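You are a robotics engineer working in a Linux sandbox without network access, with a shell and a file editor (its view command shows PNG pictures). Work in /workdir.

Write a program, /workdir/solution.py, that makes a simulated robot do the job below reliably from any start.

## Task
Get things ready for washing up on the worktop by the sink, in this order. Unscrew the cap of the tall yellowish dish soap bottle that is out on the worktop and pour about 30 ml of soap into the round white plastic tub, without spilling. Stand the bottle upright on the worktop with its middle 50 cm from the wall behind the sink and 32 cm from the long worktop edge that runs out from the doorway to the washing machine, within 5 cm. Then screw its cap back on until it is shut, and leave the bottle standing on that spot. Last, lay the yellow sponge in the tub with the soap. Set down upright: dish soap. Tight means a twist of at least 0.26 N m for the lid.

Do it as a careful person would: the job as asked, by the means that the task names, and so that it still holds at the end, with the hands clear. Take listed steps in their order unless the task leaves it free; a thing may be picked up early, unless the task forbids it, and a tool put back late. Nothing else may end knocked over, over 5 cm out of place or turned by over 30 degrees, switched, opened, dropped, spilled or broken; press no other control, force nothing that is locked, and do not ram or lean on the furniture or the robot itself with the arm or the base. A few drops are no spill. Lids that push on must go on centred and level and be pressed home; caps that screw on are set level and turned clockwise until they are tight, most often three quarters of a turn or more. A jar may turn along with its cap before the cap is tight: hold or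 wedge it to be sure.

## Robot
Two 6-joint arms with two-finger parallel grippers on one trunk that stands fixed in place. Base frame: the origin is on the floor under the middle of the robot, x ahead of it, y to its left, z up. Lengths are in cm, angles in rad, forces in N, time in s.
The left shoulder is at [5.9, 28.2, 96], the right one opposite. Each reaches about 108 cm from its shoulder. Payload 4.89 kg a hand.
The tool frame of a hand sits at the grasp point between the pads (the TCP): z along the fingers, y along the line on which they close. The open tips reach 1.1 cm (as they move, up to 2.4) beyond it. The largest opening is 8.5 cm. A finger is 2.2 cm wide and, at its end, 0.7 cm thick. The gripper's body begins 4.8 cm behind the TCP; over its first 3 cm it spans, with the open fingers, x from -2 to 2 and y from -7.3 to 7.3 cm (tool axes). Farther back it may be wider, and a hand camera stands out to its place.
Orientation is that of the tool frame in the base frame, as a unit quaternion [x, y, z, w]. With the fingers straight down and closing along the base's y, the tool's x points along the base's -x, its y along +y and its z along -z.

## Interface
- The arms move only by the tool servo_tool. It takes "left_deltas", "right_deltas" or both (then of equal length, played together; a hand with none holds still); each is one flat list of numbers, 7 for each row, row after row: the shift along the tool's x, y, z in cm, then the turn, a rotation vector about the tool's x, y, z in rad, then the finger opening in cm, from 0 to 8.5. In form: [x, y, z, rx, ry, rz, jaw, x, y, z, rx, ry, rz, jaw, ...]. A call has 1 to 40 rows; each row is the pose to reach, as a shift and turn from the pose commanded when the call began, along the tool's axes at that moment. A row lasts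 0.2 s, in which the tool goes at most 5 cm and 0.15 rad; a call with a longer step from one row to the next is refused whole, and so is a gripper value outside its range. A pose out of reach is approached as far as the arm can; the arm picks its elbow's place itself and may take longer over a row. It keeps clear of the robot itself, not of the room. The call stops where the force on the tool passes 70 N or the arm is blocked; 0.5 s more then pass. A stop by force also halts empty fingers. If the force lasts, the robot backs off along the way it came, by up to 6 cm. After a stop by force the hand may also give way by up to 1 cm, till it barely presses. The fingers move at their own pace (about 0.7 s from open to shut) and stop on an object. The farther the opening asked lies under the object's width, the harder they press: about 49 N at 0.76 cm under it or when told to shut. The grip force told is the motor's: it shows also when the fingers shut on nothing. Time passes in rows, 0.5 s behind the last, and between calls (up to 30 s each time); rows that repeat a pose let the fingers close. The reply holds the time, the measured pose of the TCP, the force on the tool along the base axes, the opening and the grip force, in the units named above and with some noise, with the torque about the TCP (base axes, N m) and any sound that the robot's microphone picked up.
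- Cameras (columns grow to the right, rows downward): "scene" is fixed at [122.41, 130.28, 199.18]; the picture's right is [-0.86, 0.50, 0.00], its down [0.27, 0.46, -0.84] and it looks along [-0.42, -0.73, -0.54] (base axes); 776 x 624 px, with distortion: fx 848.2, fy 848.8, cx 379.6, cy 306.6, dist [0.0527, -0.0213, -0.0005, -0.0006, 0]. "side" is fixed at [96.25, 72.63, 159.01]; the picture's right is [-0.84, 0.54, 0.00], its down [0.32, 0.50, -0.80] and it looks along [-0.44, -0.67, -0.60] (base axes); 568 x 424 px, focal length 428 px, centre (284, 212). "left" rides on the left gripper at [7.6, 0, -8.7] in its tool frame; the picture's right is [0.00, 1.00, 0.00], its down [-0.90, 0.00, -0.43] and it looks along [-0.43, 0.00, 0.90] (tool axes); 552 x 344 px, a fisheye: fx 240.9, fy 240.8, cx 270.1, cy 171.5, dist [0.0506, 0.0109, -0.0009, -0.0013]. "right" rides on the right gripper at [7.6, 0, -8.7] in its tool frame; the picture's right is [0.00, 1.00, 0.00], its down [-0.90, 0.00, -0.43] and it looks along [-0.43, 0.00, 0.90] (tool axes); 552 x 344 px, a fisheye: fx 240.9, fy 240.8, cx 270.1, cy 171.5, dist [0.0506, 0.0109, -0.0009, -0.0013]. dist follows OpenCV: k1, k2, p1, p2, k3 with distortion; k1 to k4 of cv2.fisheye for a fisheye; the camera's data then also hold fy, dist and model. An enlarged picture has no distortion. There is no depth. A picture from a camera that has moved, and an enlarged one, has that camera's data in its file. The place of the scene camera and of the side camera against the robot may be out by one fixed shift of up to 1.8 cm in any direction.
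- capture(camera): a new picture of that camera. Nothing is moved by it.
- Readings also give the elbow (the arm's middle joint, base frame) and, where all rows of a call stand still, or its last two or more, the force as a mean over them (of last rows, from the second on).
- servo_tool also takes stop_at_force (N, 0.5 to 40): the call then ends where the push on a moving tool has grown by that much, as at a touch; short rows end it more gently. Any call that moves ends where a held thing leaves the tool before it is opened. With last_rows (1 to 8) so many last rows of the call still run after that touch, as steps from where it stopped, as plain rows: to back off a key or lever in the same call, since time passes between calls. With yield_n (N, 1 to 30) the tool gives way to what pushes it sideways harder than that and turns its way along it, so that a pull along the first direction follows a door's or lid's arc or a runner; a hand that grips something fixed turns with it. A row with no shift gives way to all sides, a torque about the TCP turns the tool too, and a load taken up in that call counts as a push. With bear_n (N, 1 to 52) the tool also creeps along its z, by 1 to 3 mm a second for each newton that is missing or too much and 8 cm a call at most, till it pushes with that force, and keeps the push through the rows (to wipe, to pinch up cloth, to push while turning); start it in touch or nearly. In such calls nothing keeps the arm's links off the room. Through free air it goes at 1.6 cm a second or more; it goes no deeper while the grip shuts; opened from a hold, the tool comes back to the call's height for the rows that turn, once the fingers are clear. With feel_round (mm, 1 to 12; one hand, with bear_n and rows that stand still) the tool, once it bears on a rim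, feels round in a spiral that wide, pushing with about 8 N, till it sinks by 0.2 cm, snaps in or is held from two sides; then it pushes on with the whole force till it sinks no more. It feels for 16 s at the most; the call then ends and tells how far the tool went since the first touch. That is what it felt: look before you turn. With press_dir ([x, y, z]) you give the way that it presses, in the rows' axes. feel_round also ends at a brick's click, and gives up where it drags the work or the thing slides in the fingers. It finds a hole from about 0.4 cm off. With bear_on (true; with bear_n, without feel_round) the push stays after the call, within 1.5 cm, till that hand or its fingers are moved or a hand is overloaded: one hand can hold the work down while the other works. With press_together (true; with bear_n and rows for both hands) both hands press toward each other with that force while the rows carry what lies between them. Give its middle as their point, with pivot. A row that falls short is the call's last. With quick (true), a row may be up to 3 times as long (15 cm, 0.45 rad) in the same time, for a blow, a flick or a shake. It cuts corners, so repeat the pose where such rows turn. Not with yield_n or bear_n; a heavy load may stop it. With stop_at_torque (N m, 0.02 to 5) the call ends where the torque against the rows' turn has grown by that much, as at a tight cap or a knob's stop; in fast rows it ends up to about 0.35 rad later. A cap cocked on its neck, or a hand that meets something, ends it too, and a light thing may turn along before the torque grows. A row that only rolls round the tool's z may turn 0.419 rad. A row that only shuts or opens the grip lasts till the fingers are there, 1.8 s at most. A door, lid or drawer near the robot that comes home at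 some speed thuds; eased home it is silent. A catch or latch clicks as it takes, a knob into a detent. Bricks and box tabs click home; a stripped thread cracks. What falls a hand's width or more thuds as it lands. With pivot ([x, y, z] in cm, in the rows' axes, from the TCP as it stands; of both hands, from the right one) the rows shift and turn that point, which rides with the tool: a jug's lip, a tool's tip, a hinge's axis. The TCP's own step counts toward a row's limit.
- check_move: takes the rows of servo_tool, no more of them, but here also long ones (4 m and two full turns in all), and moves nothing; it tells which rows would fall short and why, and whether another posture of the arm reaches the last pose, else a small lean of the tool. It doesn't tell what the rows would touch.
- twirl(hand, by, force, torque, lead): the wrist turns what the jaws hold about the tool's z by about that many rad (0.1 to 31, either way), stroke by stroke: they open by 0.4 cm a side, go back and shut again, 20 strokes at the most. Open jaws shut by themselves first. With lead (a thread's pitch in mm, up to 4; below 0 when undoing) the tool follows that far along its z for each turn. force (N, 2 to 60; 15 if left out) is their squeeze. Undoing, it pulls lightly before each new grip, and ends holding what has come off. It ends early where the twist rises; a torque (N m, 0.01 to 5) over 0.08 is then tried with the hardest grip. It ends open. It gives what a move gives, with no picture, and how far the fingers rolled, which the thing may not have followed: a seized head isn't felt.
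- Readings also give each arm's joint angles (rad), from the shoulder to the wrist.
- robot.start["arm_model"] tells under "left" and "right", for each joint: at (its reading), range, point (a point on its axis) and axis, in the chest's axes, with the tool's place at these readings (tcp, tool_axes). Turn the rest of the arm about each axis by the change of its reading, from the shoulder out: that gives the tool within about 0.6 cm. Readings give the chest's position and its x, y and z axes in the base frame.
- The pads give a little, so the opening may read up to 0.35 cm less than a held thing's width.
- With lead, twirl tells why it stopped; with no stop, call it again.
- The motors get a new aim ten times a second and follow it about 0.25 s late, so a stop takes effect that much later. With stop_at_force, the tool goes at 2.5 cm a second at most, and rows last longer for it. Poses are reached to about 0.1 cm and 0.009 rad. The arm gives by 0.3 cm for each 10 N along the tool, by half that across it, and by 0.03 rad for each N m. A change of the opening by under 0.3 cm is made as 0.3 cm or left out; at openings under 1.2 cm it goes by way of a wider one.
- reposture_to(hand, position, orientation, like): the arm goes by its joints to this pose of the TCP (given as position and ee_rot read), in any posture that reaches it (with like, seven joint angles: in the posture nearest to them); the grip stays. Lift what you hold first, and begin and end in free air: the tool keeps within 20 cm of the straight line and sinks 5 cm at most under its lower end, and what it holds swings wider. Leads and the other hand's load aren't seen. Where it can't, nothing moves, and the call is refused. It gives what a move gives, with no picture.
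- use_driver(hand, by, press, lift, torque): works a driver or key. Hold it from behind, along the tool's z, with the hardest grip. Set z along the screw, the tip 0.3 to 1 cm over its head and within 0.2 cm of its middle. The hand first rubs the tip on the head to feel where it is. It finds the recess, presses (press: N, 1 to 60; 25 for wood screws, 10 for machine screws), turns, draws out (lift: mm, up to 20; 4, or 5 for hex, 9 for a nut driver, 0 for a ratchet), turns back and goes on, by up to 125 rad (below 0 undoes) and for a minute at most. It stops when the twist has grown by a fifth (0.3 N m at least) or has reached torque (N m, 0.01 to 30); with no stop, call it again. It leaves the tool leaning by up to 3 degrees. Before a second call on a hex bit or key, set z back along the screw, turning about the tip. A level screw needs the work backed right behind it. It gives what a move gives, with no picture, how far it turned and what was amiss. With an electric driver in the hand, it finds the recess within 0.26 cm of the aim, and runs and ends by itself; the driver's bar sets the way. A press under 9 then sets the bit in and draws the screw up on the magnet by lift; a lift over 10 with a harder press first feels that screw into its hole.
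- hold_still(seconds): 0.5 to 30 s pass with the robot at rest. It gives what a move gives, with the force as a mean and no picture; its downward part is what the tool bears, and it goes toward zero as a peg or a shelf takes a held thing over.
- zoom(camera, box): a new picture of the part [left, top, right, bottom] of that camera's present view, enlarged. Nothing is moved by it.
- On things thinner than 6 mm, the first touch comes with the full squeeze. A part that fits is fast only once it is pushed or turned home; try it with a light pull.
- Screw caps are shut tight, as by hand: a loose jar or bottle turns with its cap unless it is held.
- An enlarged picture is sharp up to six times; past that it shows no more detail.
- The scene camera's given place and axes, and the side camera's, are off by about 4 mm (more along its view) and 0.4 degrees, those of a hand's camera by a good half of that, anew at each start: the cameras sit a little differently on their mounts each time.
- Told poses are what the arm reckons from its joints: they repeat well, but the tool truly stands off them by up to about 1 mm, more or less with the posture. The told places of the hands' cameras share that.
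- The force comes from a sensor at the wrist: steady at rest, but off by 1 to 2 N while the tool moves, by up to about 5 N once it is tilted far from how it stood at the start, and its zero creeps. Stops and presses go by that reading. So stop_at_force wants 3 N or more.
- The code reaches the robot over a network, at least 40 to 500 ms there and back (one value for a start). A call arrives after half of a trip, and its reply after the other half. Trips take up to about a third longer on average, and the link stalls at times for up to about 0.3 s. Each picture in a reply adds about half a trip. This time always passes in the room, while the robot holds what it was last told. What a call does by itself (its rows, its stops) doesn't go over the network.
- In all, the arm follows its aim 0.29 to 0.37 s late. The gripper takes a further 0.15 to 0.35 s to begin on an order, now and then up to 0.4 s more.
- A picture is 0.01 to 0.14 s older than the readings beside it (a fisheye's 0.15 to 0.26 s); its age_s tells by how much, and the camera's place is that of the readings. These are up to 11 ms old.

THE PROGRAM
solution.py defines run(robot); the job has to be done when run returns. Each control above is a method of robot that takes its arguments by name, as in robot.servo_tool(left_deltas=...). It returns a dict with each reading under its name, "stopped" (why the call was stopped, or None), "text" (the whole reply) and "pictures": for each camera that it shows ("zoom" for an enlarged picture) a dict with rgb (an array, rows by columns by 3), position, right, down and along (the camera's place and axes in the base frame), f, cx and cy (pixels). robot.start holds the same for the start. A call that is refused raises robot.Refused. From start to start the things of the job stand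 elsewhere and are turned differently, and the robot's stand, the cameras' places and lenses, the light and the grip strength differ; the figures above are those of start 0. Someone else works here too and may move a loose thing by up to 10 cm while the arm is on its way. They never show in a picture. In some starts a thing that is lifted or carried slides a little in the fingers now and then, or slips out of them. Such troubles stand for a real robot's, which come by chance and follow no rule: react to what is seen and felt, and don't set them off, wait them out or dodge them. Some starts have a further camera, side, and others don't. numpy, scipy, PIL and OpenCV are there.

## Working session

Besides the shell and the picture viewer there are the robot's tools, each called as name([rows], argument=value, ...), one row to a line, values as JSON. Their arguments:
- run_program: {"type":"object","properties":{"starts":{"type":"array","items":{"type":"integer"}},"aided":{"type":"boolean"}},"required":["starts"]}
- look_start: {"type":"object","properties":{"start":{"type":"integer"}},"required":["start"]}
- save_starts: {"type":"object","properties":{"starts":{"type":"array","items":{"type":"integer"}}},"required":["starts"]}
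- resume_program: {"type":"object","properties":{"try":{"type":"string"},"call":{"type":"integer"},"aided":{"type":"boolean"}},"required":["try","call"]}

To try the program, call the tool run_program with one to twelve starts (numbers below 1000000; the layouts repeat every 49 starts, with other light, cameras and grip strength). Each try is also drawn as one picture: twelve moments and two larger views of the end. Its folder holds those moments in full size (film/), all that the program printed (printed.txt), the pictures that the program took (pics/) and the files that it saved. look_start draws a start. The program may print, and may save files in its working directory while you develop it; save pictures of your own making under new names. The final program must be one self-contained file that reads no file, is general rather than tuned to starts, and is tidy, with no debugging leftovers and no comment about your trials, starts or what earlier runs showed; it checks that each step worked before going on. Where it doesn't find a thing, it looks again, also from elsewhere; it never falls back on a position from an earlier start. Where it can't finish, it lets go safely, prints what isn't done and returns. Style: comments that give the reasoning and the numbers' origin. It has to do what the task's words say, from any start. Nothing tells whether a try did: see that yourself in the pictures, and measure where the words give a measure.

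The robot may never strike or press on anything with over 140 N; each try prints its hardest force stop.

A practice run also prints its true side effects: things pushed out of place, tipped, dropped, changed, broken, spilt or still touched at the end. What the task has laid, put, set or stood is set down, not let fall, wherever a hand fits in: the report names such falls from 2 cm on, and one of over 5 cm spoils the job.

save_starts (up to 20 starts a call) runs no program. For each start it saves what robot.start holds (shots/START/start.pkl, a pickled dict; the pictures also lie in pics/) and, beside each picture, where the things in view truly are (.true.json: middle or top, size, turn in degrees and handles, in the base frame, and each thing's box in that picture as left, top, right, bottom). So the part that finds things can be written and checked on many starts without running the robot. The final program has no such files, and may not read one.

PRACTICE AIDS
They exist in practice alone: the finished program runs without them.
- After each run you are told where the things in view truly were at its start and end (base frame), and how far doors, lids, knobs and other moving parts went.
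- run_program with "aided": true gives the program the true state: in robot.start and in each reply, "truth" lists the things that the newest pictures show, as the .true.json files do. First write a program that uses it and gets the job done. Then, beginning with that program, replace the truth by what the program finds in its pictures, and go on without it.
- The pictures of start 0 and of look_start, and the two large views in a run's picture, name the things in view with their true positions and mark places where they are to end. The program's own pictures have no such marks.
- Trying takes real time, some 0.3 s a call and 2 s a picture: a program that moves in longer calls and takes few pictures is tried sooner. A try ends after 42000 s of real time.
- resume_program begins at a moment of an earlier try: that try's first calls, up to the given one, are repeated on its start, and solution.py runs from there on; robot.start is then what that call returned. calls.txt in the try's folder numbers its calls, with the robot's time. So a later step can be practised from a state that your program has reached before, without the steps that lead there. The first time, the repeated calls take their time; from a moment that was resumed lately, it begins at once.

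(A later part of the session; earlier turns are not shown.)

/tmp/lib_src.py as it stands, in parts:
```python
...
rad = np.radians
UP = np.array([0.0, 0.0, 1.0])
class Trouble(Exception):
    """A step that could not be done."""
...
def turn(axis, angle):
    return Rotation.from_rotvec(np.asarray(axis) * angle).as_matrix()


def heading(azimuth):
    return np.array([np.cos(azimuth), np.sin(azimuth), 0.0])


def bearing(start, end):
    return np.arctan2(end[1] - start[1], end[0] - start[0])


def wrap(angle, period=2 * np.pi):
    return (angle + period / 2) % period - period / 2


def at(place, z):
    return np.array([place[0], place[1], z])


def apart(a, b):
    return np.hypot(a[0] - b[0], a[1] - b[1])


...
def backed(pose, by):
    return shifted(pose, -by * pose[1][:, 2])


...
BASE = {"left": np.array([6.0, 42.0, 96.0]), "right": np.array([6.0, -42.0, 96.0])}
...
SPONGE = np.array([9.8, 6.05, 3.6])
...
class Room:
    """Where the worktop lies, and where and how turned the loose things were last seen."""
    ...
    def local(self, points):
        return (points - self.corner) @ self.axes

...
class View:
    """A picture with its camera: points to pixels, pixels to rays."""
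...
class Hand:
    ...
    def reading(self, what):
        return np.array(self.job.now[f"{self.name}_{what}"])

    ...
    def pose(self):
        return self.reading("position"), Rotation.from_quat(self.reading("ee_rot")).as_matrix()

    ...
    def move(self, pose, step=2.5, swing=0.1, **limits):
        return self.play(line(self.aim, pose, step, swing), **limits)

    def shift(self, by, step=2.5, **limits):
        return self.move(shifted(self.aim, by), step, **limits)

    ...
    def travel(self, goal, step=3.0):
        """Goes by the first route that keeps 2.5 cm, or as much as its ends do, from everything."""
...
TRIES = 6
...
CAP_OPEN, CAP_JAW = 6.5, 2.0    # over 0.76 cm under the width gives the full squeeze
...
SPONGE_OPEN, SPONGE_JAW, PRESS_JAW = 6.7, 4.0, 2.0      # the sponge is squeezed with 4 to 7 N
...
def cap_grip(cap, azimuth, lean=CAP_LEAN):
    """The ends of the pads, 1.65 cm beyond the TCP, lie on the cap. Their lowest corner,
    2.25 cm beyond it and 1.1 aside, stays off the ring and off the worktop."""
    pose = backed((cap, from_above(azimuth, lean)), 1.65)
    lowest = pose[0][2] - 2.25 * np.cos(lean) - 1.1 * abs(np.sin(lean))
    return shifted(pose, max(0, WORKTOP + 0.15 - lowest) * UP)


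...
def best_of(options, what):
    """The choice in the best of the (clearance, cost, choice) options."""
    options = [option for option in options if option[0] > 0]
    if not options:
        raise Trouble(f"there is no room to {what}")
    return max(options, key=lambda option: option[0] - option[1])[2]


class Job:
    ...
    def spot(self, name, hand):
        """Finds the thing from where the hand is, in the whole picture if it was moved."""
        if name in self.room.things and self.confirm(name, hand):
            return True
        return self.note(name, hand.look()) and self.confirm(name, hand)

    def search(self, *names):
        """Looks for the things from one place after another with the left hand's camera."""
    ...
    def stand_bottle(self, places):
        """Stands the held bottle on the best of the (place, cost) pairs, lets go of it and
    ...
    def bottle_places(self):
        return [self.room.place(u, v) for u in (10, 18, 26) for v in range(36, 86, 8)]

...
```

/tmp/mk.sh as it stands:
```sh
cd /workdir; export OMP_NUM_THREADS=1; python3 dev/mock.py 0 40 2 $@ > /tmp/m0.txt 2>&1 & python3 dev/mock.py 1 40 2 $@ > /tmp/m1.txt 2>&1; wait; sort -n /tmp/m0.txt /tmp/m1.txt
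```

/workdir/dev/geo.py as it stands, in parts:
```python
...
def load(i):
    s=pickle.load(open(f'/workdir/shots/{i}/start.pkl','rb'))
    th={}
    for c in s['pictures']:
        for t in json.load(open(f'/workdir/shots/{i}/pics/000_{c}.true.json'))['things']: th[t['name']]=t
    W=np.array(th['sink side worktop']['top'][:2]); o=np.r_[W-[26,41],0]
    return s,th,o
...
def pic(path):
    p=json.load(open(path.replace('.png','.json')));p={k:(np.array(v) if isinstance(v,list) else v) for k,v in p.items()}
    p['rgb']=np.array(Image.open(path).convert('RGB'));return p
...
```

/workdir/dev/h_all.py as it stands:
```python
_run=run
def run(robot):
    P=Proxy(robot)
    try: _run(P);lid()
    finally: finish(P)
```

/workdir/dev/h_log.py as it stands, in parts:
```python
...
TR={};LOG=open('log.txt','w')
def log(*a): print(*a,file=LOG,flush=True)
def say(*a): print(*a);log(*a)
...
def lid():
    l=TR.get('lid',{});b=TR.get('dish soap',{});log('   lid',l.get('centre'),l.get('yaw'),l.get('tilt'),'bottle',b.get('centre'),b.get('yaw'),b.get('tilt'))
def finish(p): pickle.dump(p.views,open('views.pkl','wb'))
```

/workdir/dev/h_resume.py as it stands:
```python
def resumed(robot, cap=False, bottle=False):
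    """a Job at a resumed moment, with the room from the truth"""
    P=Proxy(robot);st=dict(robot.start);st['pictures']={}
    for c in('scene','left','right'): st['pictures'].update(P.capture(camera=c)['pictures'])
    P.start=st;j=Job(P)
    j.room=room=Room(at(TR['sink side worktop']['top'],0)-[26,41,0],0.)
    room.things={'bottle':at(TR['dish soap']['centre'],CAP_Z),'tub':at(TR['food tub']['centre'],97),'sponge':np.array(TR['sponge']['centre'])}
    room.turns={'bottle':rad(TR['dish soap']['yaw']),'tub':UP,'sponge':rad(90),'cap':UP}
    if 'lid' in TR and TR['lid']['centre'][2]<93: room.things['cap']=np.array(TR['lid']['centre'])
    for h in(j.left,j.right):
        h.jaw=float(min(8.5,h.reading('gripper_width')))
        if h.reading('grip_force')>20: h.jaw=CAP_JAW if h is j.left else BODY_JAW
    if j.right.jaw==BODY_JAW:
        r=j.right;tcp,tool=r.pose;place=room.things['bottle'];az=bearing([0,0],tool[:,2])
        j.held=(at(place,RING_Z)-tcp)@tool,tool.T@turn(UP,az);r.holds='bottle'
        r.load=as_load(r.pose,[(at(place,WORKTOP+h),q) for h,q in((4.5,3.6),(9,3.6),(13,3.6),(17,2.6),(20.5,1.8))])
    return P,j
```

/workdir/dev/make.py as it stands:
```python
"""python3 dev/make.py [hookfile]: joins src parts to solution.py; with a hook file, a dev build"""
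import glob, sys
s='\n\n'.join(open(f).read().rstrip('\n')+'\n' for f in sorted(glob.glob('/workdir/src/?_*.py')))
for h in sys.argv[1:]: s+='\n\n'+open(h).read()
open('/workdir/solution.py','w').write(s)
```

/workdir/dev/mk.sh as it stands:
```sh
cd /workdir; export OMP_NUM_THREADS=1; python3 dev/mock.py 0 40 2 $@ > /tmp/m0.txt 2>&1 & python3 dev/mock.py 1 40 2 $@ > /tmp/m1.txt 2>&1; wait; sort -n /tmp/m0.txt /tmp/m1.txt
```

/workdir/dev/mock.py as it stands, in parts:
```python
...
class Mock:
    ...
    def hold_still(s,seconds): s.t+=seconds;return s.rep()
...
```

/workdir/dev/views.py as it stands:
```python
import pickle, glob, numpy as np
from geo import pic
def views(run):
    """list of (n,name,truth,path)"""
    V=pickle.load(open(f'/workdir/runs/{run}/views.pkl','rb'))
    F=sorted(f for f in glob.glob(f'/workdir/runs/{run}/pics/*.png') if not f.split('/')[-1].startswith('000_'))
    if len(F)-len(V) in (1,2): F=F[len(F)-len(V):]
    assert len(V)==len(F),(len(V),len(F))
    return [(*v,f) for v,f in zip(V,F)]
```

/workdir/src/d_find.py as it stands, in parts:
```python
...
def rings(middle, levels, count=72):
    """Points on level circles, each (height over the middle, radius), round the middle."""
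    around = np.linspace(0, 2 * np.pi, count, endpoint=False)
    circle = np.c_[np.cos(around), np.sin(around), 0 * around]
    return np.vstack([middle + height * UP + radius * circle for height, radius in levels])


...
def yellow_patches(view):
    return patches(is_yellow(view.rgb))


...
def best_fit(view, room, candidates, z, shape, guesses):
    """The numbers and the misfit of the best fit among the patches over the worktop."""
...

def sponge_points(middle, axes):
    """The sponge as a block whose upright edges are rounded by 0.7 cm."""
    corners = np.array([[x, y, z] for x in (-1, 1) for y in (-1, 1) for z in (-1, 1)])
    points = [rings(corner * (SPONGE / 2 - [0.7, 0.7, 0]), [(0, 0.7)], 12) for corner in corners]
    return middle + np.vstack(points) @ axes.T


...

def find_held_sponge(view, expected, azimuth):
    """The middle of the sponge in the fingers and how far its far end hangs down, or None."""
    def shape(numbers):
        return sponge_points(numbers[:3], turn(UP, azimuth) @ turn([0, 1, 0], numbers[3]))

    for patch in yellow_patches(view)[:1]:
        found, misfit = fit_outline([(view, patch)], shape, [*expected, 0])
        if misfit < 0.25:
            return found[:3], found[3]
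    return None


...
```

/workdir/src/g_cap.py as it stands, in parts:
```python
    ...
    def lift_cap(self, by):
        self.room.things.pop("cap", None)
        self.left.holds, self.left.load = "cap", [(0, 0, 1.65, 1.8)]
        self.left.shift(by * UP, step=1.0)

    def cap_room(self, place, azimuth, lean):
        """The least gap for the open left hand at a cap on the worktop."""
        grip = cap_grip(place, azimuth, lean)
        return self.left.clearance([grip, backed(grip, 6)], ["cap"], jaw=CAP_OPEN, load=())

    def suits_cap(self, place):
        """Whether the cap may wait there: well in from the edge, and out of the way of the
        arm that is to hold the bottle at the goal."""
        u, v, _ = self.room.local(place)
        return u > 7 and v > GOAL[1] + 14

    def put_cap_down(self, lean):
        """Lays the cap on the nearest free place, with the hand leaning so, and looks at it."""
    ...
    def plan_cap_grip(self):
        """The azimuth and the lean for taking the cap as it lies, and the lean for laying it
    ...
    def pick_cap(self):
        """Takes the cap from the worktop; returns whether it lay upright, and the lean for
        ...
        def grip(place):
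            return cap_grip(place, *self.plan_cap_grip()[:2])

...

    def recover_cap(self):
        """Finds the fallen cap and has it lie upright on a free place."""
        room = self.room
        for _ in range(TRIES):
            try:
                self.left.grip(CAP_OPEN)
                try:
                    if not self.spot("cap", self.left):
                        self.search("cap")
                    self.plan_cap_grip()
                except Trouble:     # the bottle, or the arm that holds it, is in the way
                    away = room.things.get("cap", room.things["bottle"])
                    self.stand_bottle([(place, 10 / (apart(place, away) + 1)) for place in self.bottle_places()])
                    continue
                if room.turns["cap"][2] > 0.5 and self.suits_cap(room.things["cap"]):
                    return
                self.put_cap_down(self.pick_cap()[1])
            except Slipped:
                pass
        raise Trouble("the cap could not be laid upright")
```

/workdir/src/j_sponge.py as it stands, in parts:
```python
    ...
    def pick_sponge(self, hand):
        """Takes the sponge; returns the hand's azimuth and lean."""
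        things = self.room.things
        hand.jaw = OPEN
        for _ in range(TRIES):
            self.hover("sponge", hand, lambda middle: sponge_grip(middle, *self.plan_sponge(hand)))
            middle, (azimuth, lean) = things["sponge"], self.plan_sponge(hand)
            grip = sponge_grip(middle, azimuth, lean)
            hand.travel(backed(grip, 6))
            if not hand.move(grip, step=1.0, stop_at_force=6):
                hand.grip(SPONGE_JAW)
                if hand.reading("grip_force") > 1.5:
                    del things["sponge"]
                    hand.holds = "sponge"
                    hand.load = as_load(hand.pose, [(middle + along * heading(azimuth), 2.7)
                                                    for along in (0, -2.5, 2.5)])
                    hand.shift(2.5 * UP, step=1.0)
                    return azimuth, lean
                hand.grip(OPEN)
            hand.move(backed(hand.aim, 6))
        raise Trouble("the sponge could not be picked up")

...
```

resume_program(try="021_start26", call=125, aided=true)

```text
start 26: the program crashed; ended at 352 s after 3 calls; force stops 0; side effects: dish soap is still touched; picture: runs/023_start26/film.png
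truly, at the start (base frame, cm): dish soap middle [58.3, 27.0, 101.0], turned -99.0 degrees; food tub middle [71.6, 5.1, 93.5], turned -2.0 degrees; sink side worktop top [79.0, 1.0, 90.0], turned 180.0 degrees; sponge middle [70.0, -28.5, 93.0]; lid middle [58.3, 27.0, 111.5], turned -99.0 degrees
truly, at the end (base frame, cm): 
truly, parts that move: coffee mill drawer slides from 0 (shut) to 75 (open) mm: -0 at the start, -0 to -0 on the way, -0 at the end; coffee mill crank turns from 0 (shut) to 360 (open) degrees: -0 at the start, -0 to -0 on the way, -0 at the end; citrus press lever turns from 0 (shut) to 76 (open) degrees: -0 at the start, -0 to -0 on the way, -0 at the end
Traceback (most recent call last):
  File "solution.py", line 1681, in run
    P,j=resumed(robot)
        ~~~~~~~^^^^^^^
  File "solution.py", line 1666, in resumed
    j.room=room=Room(at(TR['sink side worktop']['top'],0)-[26,41,0],0.)
                        ~~^^^^^^^^^^^^^^^^^^^^^
KeyError: 'sink side worktop'
```

resume_program(try="022_start15", call=116, aided=true)

```text
start 15: the program ran to its end; ended at 254 s after 6 calls; force stops 0; side effects: dish soap is still touched; picture: runs/024_start15/film.png
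truly, at the start (base frame, cm): dish soap middle [51.1, 41.5, 101.0], turned 54.0 degrees; food tub middle [77.2, -9.4, 93.5], turned 178.0 degrees; sink side worktop top [69.0, 1.0, 90.0], turned 180.0 degrees; sponge middle [60.0, -28.5, 93.0]; lid middle [51.1, 41.5, 111.5], turned 54.0 degrees; cleaning cloth middle [58.5, -26.9, 90.7], its own corners [[68.4, -15.7, 90.4], [66.1, -21.3, 90.8], [56.7, -37.4, 90.2], [66.9, -36.3, 90.3]], 60% lying open
truly, at the end (base frame, cm): dish soap middle [51.2, 41.3, 101.0], turned 54.0 degrees; food tub middle [77.2, -9.4, 93.5], turned 178.0 degrees; sink side worktop top [69.0, 1.0, 90.0], turned 180.0 degrees; sponge middle [60.0, -28.5, 93.0]; lid middle [54.5, 58.8, 90.8], turned -35.0 degrees; water glass middle [76.0, 48.5, 94.8], turned 180.0 degrees; coffee mill crank middle [85.0, 53.2, 109.4], turned to -0.0 degrees (shut 0.0, open 360.0); coffee mill drawer middle [83.0, 59.0, 93.0], slid to -0.0 (shut 0.0, open 7.5); coffee mill middle [85.0, 59.0, 98.9], turned -90.0 degrees
truly, parts that move: coffee mill drawer slides from 0 (shut) to 75 (open) mm: -0 at the start, -0 to -0 on the way, -0 at the end; coffee mill crank turns from 0 (shut) to 360 (open) degrees: -0 at the start, -0 to -0 on the way, -0 at the end; bread grater crank turns from 0 (shut) to 360 (open) degrees: -0 at the start, -0 to -0 on the way, -0 at the end
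```

```bash
cd /workdir && for r in runs/023* runs/024*; do echo == $r; grep -v '^   #[0-9]* [0-9.]* |' $r/log.txt | cut -c1-160; done
```

```text
== runs/023_start26
== runs/024_start15
   #5 note cap err [0.32 0.14 0.  ] [54.82 58.94 90.8 ] [0. 0. 1.]
   #6 note cap err [ 0.18 -0.    0.  ] [54.68 58.8  90.8 ] [0. 0. 1.]
#6 253s recover_cap -> None
   lid [54.5, 58.8, 90.8] -35.0 0 bottle [51.2, 41.3, 101.0] 54.0 0
```

```bash
cd /workdir && cat > dev/x_recover.py <<'E'
def run(robot):
    P,j=resumed(robot);left=j.left;room=j.room
    def tumble(grips):
        place=room.things['cap']
        az,lean,then=best_of([(j.cap_room(place,a,rad(l)),.3*abs(wrap(a-bearing(BASE['left'],place))),(a,rad(l),rad(t))) for a,l,t in grips],'x')
        left.travel(backed(cap_grip(place,az,lean),6));left.move(cap_grip(place,az,lean),step=1,stop_at_force=10)
        left.grip(CAP_JAW);j.lift_cap(3);j.put_cap_down(then);lid()
        return np.cross(left.pose[1][:,1],UP)
    def state(tag):
        P.capture(camera='left');l=TR['lid'];say(tag,P.n,round(P.t),room.local(np.array(l['centre'])),l['tilt'])
    try:
        left.jaw=CAP_OPEN
        h=tumble([(a,35,-50) for a in rad(np.arange(-180,180,15))]);az=bearing([0,0],h)
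        tumble([(az,35,-45),(az+np.pi,-40,40)]);state('tumbled')
        j.recover_cap();state('recovered')
        b=room.things['bottle']
        for d,z,moving in((8,116,0),(12,108,1),(5,116,1),(0.7,115.5,0)):
            j.pick_cap();c=room.things['bottle']
            p=at(c,z)+d*heading(rad(70));left.travel(cap_grip(p,bearing(BASE['left'],p)),step=2)
            left.holds,left.load=None,();left.jaw=4.0
            if moving: left.shift(6*heading(rad(70))-2*UP,step=2)
            else: left.grip(4.0)
            P.hold_still(seconds=1);state('dropped')
            j.recover_cap();state('recovered')
    except Trouble as e: say('TROUBLE',e)
    finally: finish(P)
E
python3 dev/make.py dev/h_log.py dev/h_resume.py dev/x_recover.py
```

```text
(no output)
```

resume_program(try="019_start26", call=49, aided=true)

```text
start 26: the program ran to its end; ended at 850 s after 329 calls; force stops 0; side effects: dish soap/cap on the floor; dish soap is still touched; dish soap/cap was dropped, not set down; picture: runs/025_start26/film.png
truly, at the start (base frame, cm): dish soap middle [58.3, 27.0, 101.0], turned -99.0 degrees; food tub middle [71.6, 5.1, 93.5], turned -2.0 degrees; sink side worktop top [79.0, 1.0, 90.0], turned 180.0 degrees; sponge middle [70.0, -28.5, 93.0]; lid middle [58.3, 27.0, 111.5], turned -99.0 degrees
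truly, at the end (base frame, cm): dish soap middle [63.4, 20.1, 101.0], turned -140.0 degrees; food tub middle [71.6, 5.1, 93.5], turned -2.0 degrees; sink side worktop top [79.0, 1.0, 90.0], turned 180.0 degrees; sponge middle [70.0, -28.5, 93.0]; water glass middle [86.0, 48.5, 94.8], turned 180.0 degrees
truly, parts that move: coffee mill drawer slides from 0 (shut) to 75 (open) mm: -0 at the start, -0 to -0 on the way, -0 at the end; coffee mill crank turns from 0 (shut) to 360 (open) degrees: -0 at the start, -0 to -0 on the way, -0 at the end; citrus press lever turns from 0 (shut) to 76 (open) degrees: -0 at the start, -0 to -0 on the way, -0 at the end; spray trigger turns from 0 (shut) to 20 (open) degrees: -0 at the start, -0 to -0 on the way, -0 at the end
tumbled 22 157 [18.1 78.8 90.8] 180
recovered 55 217 [18.9 78.3 90.8] 0
dropped 67 239 [  8.1  74.6 115.7] 1
recovered 102 310 [15.7 78.4 90.8] 0
dropped 114 332 [10.1 79.7 90.8] 0
recovered 118 334 [10.1 79.7 90.8] 0
dropped 130 356 [15.5 65.7 90.8] 180
recovered 176 450 [19.3 67.9 90.8] 0
dropped 189 481 [ 4.2 46.  91.6] 90
TROUBLE the cap could not be laid upright
```

resume_program(try="019_start15", call=49, aided=true)

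```text
start 15: the program ran to its end; ended at 542 s after 230 calls; force stops 0; side effects: dish soap is still touched; dish soap/cap was dropped, not set down; picture: runs/026_start15/film.png
truly, at the start (base frame, cm): dish soap middle [51.1, 41.5, 101.0], turned 54.0 degrees; food tub middle [77.2, -9.4, 93.5], turned 178.0 degrees; sink side worktop top [69.0, 1.0, 90.0], turned 180.0 degrees; sponge middle [60.0, -28.5, 93.0]; lid middle [51.1, 41.5, 111.5], turned 54.0 degrees; cleaning cloth middle [58.5, -26.9, 90.7], its own corners [[68.4, -15.7, 90.4], [66.1, -21.3, 90.8], [56.7, -37.4, 90.2], [66.9, -36.3, 90.3]], 60% lying open
truly, at the end (base frame, cm): dish soap middle [53.0, 4.0, 101.0], turned 32.0 degrees; food tub middle [77.2, -9.4, 93.5], turned 178.0 degrees; sink side worktop top [69.0, 1.0, 90.0], turned 180.0 degrees; sponge middle [60.0, -28.5, 93.0]; cleaning cloth middle [58.5, -26.9, 90.7], its own corners [[68.4, -15.7, 90.4], [66.1, -21.3, 90.8], [56.7, -37.4, 90.2], [66.9, -36.3, 90.3]], 60% lying open; full kitchen roll middle [74.2, -30.5, 100.7], turned 180.0 degrees; thin kitchen roll middle [87.4, -26.2, 102.3], turned 180.0 degrees
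truly, parts that move: coffee mill drawer slides from 0 (shut) to 75 (open) mm: -0 at the start, -0 to -0 on the way, -0 at the end; coffee mill crank turns from 0 (shut) to 360 (open) degrees: -0 at the start, -0 to -0 on the way, -0 at the end; bread grater crank turns from 0 (shut) to 360 (open) degrees: -0 at the start, -0 to -0 on the way, -0 at the end
tumbled 22 157 [10.1 95.1 90.8] 180
recovered 55 214 [10.1 97.  90.8] 0
dropped 67 238 [13.2 86.7 90.8] 0
recovered 71 240 [13.2 86.7 90.8] 0
dropped 83 271 [12.6 97.2 90.8] 0
recovered 87 273 [12.6 97.2 90.8] 0
dropped 99 295 [ 9.5 92.4 90.8] 180
recovered 145 388 [ 8.7 87.4 90.8] 0
dropped 158 421 [35.  77.7 91.9] 111
TROUBLE the cap could not be laid upright
```

```bash
cd /workdir; for r in runs/025* runs/026*; do echo == $r; grep -v '^   #[0-9]* [0-9.]* |' $r/log.txt | cut -c1-150 | awk '/^dropped/{n++} n>=4' | head -90; done
```

```text
== runs/025_start26
dropped 189 481 [ 4.2 46.  91.6] 90
   #191 note cap NOT FOUND
   #193 note cap NOT FOUND
   #195 note cap NOT FOUND
   #197 note cap NOT FOUND
   #199 note cap NOT FOUND
   #201 note cap NOT FOUND
   #203 note cap NOT FOUND
#203 512s search !! the cap is not in sight
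   ~dish soap now [63.4, -3.9, 102.5] -153.0 1
#204 516s lift_bottle -> None
   ~dish soap now [63.5, 36.2, 104.1] -133.0 1
      find_round -> [ 62.66  36.15 113.55] [-0.4  0.7]
#207 531s see_bottle -> None
   ~dish soap now [63.8, 36.1, 103.3] -134.0 0
   ~dish soap now [63.8, 36.1, 101.0] -134.0 0
#212 546s grip_bottle -> True
#212 546s stand_bottle -> None
   #214 note cap NOT FOUND
   #216 note cap NOT FOUND
   #218 note cap NOT FOUND
   #220 note cap NOT FOUND
   #222 note cap NOT FOUND
   #224 note cap NOT FOUND
   #226 note cap NOT FOUND
#226 579s search !! the cap is not in sight
   ~dish soap now [63.7, 36.4, 102.5] -134.0 1
   ~dish soap now [60.8, 33.6, 105.0] -134.0 1
#228 583s lift_bottle -> None
   ~dish soap now [79.8, -4.0, 104.1] -160.0 1
      find_round -> [ 79.46  -3.53 113.57] [-0.1  0.9]
#231 601s see_bottle -> None
   ~dish soap now [79.3, -4.3, 103.2] -160.0 0
   ~dish soap now [79.4, -4.2, 101.0] -160.0 0
#236 615s grip_bottle -> True
#236 615s stand_bottle -> None
   #238 note cap NOT FOUND
   #240 note cap NOT FOUND
   #242 note cap NOT FOUND
   #244 note cap NOT FOUND
   #246 note cap NOT FOUND
   #248 note cap NOT FOUND
#248 638s search !! the cap is not in sight
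   ~dish soap now [79.4, -4.1, 102.5] -160.0 1
   ~dish soap now [75.6, -5.3, 105.1] -160.0 1
#250 642s lift_bottle -> None
   ~dish soap now [63.5, 36.2, 104.0] -134.0 1
      find_round -> [ 62.71  36.25 113.45] [-0.4  1. ]
#253 656s see_bottle -> None
   ~dish soap now [63.8, 36.0, 103.2] -133.0 1
   ~dish soap now [63.8, 36.1, 101.0] -133.0 0
#258 670s grip_bottle -> True
#258 670s stand_bottle -> None
   #260 note cap NOT FOUND
   #262 note cap NOT FOUND
   #264 note cap NOT FOUND
   #266 note cap NOT FOUND
   #268 note cap NOT FOUND
   #270 note cap NOT FOUND
   #272 note cap NOT FOUND
#272 702s search !! the cap is not in sight
   ~dish soap now [63.6, 36.4, 102.5] -133.0 0
   ~dish soap now [60.8, 33.6, 105.0] -133.0 0
#274 706s lift_bottle -> None
   ~dish soap now [79.6, -4.0, 104.1] -160.0 0
      find_round -> [ 79.2   -3.66 113.54] [0.1 0.2]
#277 724s see_bottle -> None
   ~dish soap now [79.4, -4.3, 103.3] -160.0 0
   ~dish soap now [79.5, -4.3, 101.0] -160.0 0
#282 735s grip_bottle -> True
#282 735s stand_bottle -> None
   #284 note cap NOT FOUND
   #286 note cap NOT FOUND
   #288 note cap err [ 53.96 -33.91  -0.8 ] [111.16 -27.91  90.8 ] [0. 0. 1.]
   #289 note cap NOT FOUND
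   #291 note cap NOT FOUND
   #293 note cap NOT FOUND
   #295 note cap NOT FOUND
#295 758s search !! the cap is not in sight
   ~dish soap now [79.5, -4.0, 102.5] -160.0 0
   ~dish soap now [75.7, -5.2, 105.1] -160.0 0
#297 762s lift_bottle -> None
   ~dish soap now [63.3, 20.0, 103.9] -140.0 0
      find_round -> [ 62.84  20.19 113.37] [0.5 0.2]
#300 774s see_bottle -> None
   ~dish soap now [63.5, 19.9, 103.2] -140.0 0
   ~dish soap now [63.6, 19.9, 101.0] -140.0 0
#305 789s grip_bottle -> True
#305 789s stand_bottle -> None
   #307 note cap NOT FOUND
== runs/026_start15
dropped 158 421 [35.  77.7 91.9] 111
   #160 note cap err [ 0.63  2.6  -1.1 ] [78.63 40.3  90.8 ] [-0. -0. -1.]
   #161 note cap err [ 0.6   2.59 -1.1 ] [78.6  40.29 90.8 ] [-0. -0. -1.]
   ~dish soap now [52.9, 3.9, 102.5] 32.0 0
#162 426s lift_bottle -> None
   ~dish soap now [53.0, 3.9, 104.0] 32.0 0
      find_round -> [ 52.97   4.08 113.2 ] [0.1 0.1]
#165 433s see_bottle -> None
   ~dish soap now [53.0, 3.8, 101.0] 32.0 0
#170 445s grip_bottle -> True
#170 445s stand_bottle -> None
   #172 note cap err [ 0.55  2.5  -1.1 ] [78.55 40.2  90.8 ] [-0. -0. -1.]
   ~dish soap now [52.9, 3.9, 102.5] 32.0 1
   ~dish soap now [49.7, 1.7, 105.1] 32.0 1
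#174 450s lift_bottle -> None
   ~dish soap now [52.9, 3.9, 104.1] 32.0 1
      find_round -> [ 52.88   4.22 113.25] [-0.3  0.6]
#177 453s see_bottle -> None
   ~dish soap now [53.0, 3.8, 101.0] 32.0 0
#182 464s grip_bottle -> True
#182 464s stand_bottle -> None
   #184 note cap err [ 0.56  2.53 -1.1 ] [78.56 40.23 90.8 ] [-0. -0. -1.]
   ~dish soap now [52.9, 4.0, 102.5] 32.0 1
   ~dish soap now [49.7, 1.7, 105.1] 32.0 1
#186 469s lift_bottle -> None
   ~dish soap now [52.9, 3.9, 104.0] 32.0 1
      find_round -> [ 52.93   4.17 113.18] [-0.1  0.6]
#189 472s see_bottle -> None
   ~dish soap now [53.0, 3.9, 101.0] 32.0 0
#194 483s grip_bottle -> True
#194 483s stand_bottle -> None
   #196 note cap err [ 0.59  2.54 -1.1 ] [78.59 40.24 90.8 ] [-0. -0. -1.]
   ~dish soap now [53.0, 3.9, 102.5] 32.0 0
   ~dish soap now [49.7, 1.7, 105.1] 32.0 0
#198 488s lift_bottle -> None
   ~dish soap now [52.9, 3.8, 104.0] 32.0 0
      find_round -> [ 52.89   4.02 113.21] [-0.   0.2]
#201 491s see_bottle -> None
   ~dish soap now [53.0, 3.9, 101.0] 32.0 0
#206 502s grip_bottle -> True
#206 502s stand_bottle -> None
   #208 note cap err [ 0.59  2.54 -1.1 ] [78.59 40.24 90.8 ] [-0. -0. -1.]
   ~dish soap now [53.0, 3.9, 102.5] 32.0 0
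   ~dish soap now [49.7, 1.7, 105.0] 32.0 0
#210 507s lift_bottle -> None
   ~dish soap now [53.0, 3.9, 104.0] 32.0 0
      find_round -> [ 53.02   4.15 113.17] [-0.   0.2]
#213 510s see_bottle -> None
   ~dish soap now [53.0, 3.8, 101.0] 32.0 0
#218 521s grip_bottle -> True
#218 521s stand_bottle -> None
   #220 note cap err [ 0.59  2.54 -1.1 ] [78.59 40.24 90.8 ] [-0. -0. -1.]
   ~dish soap now [52.9, 3.9, 102.5] 32.0 0
   ~dish soap now [49.7, 1.7, 105.0] 32.0 0
#222 526s lift_bottle -> None
   ~dish soap now [52.9, 3.9, 104.0] 32.0 0
      find_round -> [ 52.92   4.13 113.19] [-0.2  0.4]
#225 529s see_bottle -> None
   ~dish soap now [53.1, 3.8, 101.0] 32.0 0
#230 542s grip_bottle -> True
#230 542s stand_bottle -> None
#230 542s recover_cap !! the cap could not be laid upright
TROUBLE the cap could not be laid upright
```

View /workdir/runs/025_start26/film.png

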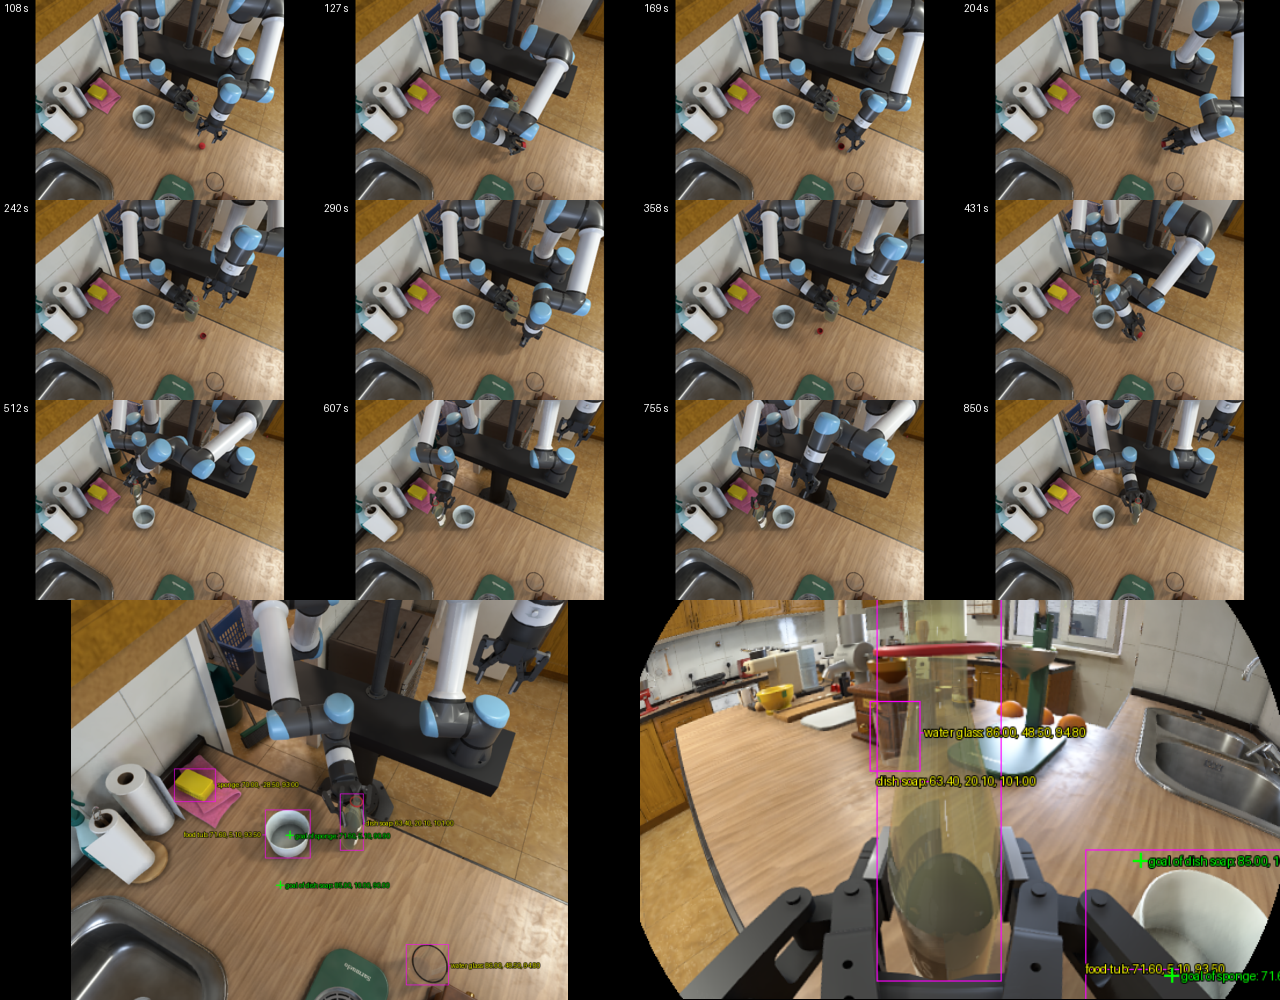

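```bash
cd /workdir && python3 - <<'E'
p='src/g_cap.py';s=open(p).read()
old=s[s.index("    def recover_cap(self):"):]
new='''    def reach_cap(self):
        """Finds the fallen cap, and takes the bottle away if that or its arm is in the way."""
        room = self.room
        for last in (False, False, True):
            try:
                if not self.spot("cap", self.left):
                    self.search("cap")
                self.plan_cap_grip()
                return
            except Trouble:
                if last:
                    raise
            away = room.things.get("cap", room.things["bottle"])
            self.stand_bottle([(place, 10 / (apart(place, away) + 1))
                               for place in self.bottle_places()])

    def recover_cap(self):
        """Has the fallen cap lie upright on a free place."""
        room = self.room
        for _ in range(TRIES):
            with suppress(Slipped):
                self.left.grip(CAP_OPEN)
                self.reach_cap()
                if room.turns["cap"][2] > 0.5 and self.suits_cap(room.things["cap"]):
                    return
                self.put_cap_down(self.pick_cap()[1])
        raise Trouble("the cap could not be laid upright")
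'''
s=s.replace(old,new);open(p,'w').write(s)

p='src/d_find.py';s=open(p).read()
old=s[s.index("def sponge_points"):s.index("def find_held_sponge")]
new='''def sponge_points(middle, axes, size=SPONGE):
    """The sponge as a block whose upright edges are rounded by 0.7 cm."""
    corners = np.array([[x, y, z] for x in (-1, 1) for y in (-1, 1) for z in (-1, 1)])
    points = [rings(corner * (size / 2 - [0.7, 0.7, 0]), [(0, 0.7)], 12) for corner in corners]
    return middle + np.vstack(points) @ axes.T


def find_sponge(view, room):
    """The sponge's middle and the azimuth of its length, or None.

    A sponge that has fallen onto its long edge is told as a flat one with the same top.
    """
    guesses, fits = [(93.0, rad(azimuth)) for azimuth in (0, 60, 120)], []
    for size, doubt in ((SPONGE, 1), (SPONGE[[0, 2, 1]], 2)):
        found, misfit = best_fit(view, room, yellow_patches(view), 93.0, lambda numbers: sponge_points(
            numbers[:3], turn(UP, numbers[3]), size), guesses)
        if misfit < 0.45 and 89 < found[2] < 99:
            fits.append((doubt * misfit, found[:3] + (size[2] - SPONGE[2]) / 2 * UP, found[3]))
    return min(fits, key=lambda fit: fit[0])[1:] if fits else None


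'''
s=s.replace(old,new);open(p,'w').write(s)
p='src/j_sponge.py';s=open(p).read()
s=s.replace('''                hand.grip(SPONGE_JAW)
                if hand.reading("grip_force") > 1.5:
''','''                hand.grip(SPONGE_JAW)
                if hand.reading("grip_force") < 1.5:        # on its edge, it is that much narrower
                    hand.grip(SPONGE_JAW - SPONGE[1] + SPONGE[2])
                if hand.reading("grip_force") > 1.5:
''')
open(p,'w').write(s)
E
cat > dev/t_sponge.py <<'E'
import sys; sys.path.insert(0,'/workdir/dev')
from lib import *; import lib
from views import views; from geo import pic
import re,glob,os,geo
for d in sorted(glob.glob('/workdir/runs/*')):
    run=os.path.basename(d)
    if not any(run.startswith(a) for a in sys.argv[1:]): continue
    o=geo.load(int(run.split('start')[1])%49)[2];room=Room(o,0)
    ns={int(x) for x in re.findall(r'#(\d+) note sponge',open(d+'/log.txt').read())};out=[]
    for n,name,tr,f in views(run):
        if n in ns:
            r=find_sponge(View(pic(f)),room)
            out.append(f"#{n}{name[0]} "+('NF' if r is None else f"{np.round(r[0]-tr['sponge']['centre'],1)} {np.degrees(r[1])%180:.0f}"))
    print(run,' | '.join(out))
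E
python3 dev/t_sponge.py 019; bash dev/mk.sh | grep -E "Trouble|Error"
```

```text
019_start1 #8z NF | #9z [ 0.1 -0.2  0.5] 91 | #144c [ 0.7 -1.9 -0.4] 95 | #145z [ 0.1 -0.2  0.5] 91 | #149z [-0.4 -0.1  0.2] 91
019_start11 #7z NF | #8z [ 0.3  0.  -0.2] 90 | #158c [ 1.  -1.7 -1.4] 93 | #159z [ 0.3  0.1 -0.2] 90 | #165z [-0.2 -0.2 -0. ] 91
019_start15 #8z NF | #9z [-0.1 -0.1 -0.1] 90 | #130c [ 0.6 -1.8 -1.3] 92 | #131z [-0.1 -0.1 -0. ] 90 | #135z [-0.3 -0.1 -0. ] 91
019_start23 #8z NF | #9z [ 0.3  0.2 -0.1] 90 | #146c [ 1.1 -1.5 -1.3] 91 | #147z [ 0.3  0.2 -0. ] 90 | #153z [-0.1  0.4  0.1] 91
019_start24 #7z NF | #8z [-0.1  0.3  0. ] 90 | #158c [ 0.8 -1.8 -1.5] 94 | #159z [-0.1  0.3  0.1] 90 | #163z [0.2 0.2 0.2] 91
019_start26 #8z NF | #9z [-0.3  0.3  0. ] 90 | #124c [ 0.3 -1.2 -1. ] 92 | #125z [-0.3  0.4  0. ] 90 | #129z [0.1 0.2 0. ] 90
019_start31 #8z NF | #9z [ 0.4 -0.3 -0.1] 90 | #144c [ 1.5 -2.7 -1.9] 94 | #145z [ 0.4 -0.4 -0.2] 90 | #149z [-0.2 -0.3 -0.3] 91
019_start51 #8z NF | #9z [-0.2  0.2  0.4] 90 | #152c [ 0.6 -1.7 -1.1] 94 | #153z [-0.2  0.2  0.3] 90 | #157z [-0.   0.4  0.2] 91
```

```bash
cd /workdir && python3 dev/make.py dev/h_log.py dev/h_all.py && cat > dev/summ.py <<'E'
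"""summary of dev runs: python3 dev/summ.py 027"""
import sys,glob,re,os
for d in sorted(glob.glob('/workdir/runs/*')):
    run=os.path.basename(d)
    if not any(run.startswith(a) for a in sys.argv[1:]): continue
    L=open(d+'/log.txt').read()
    soap=[float(x) for x in re.findall(r'find_soap -> ([\d.]+)',L)]
    print('==',run,'ml',[round((s-soap[0])*20.7,1) for s in soap],'seat tries',L.count('centre_cap ->'),'carries',L.count('carry_by_cap ->'),'NF',re.findall(r'#(\d+) note (\w+) NOT',L),'None',re.findall(r'(find_\w+) -> None',L),'tight',re.findall(r'tighten -> (\w+)',L),'settle',re.findall(r'settle_sponge -> (\w+)',L))
    for l in L.split('\n'):
        if '!!' in l or 'take_cap -> False' in l or 'grip_bottle -> False' in l or 'dip -> False' in l or re.search('thud|crack|sound|left the tool',l): print('    ',re.sub(r'\|[lr] .*\[["\']','',l)[:170])
E
```

```text
(no output)
```

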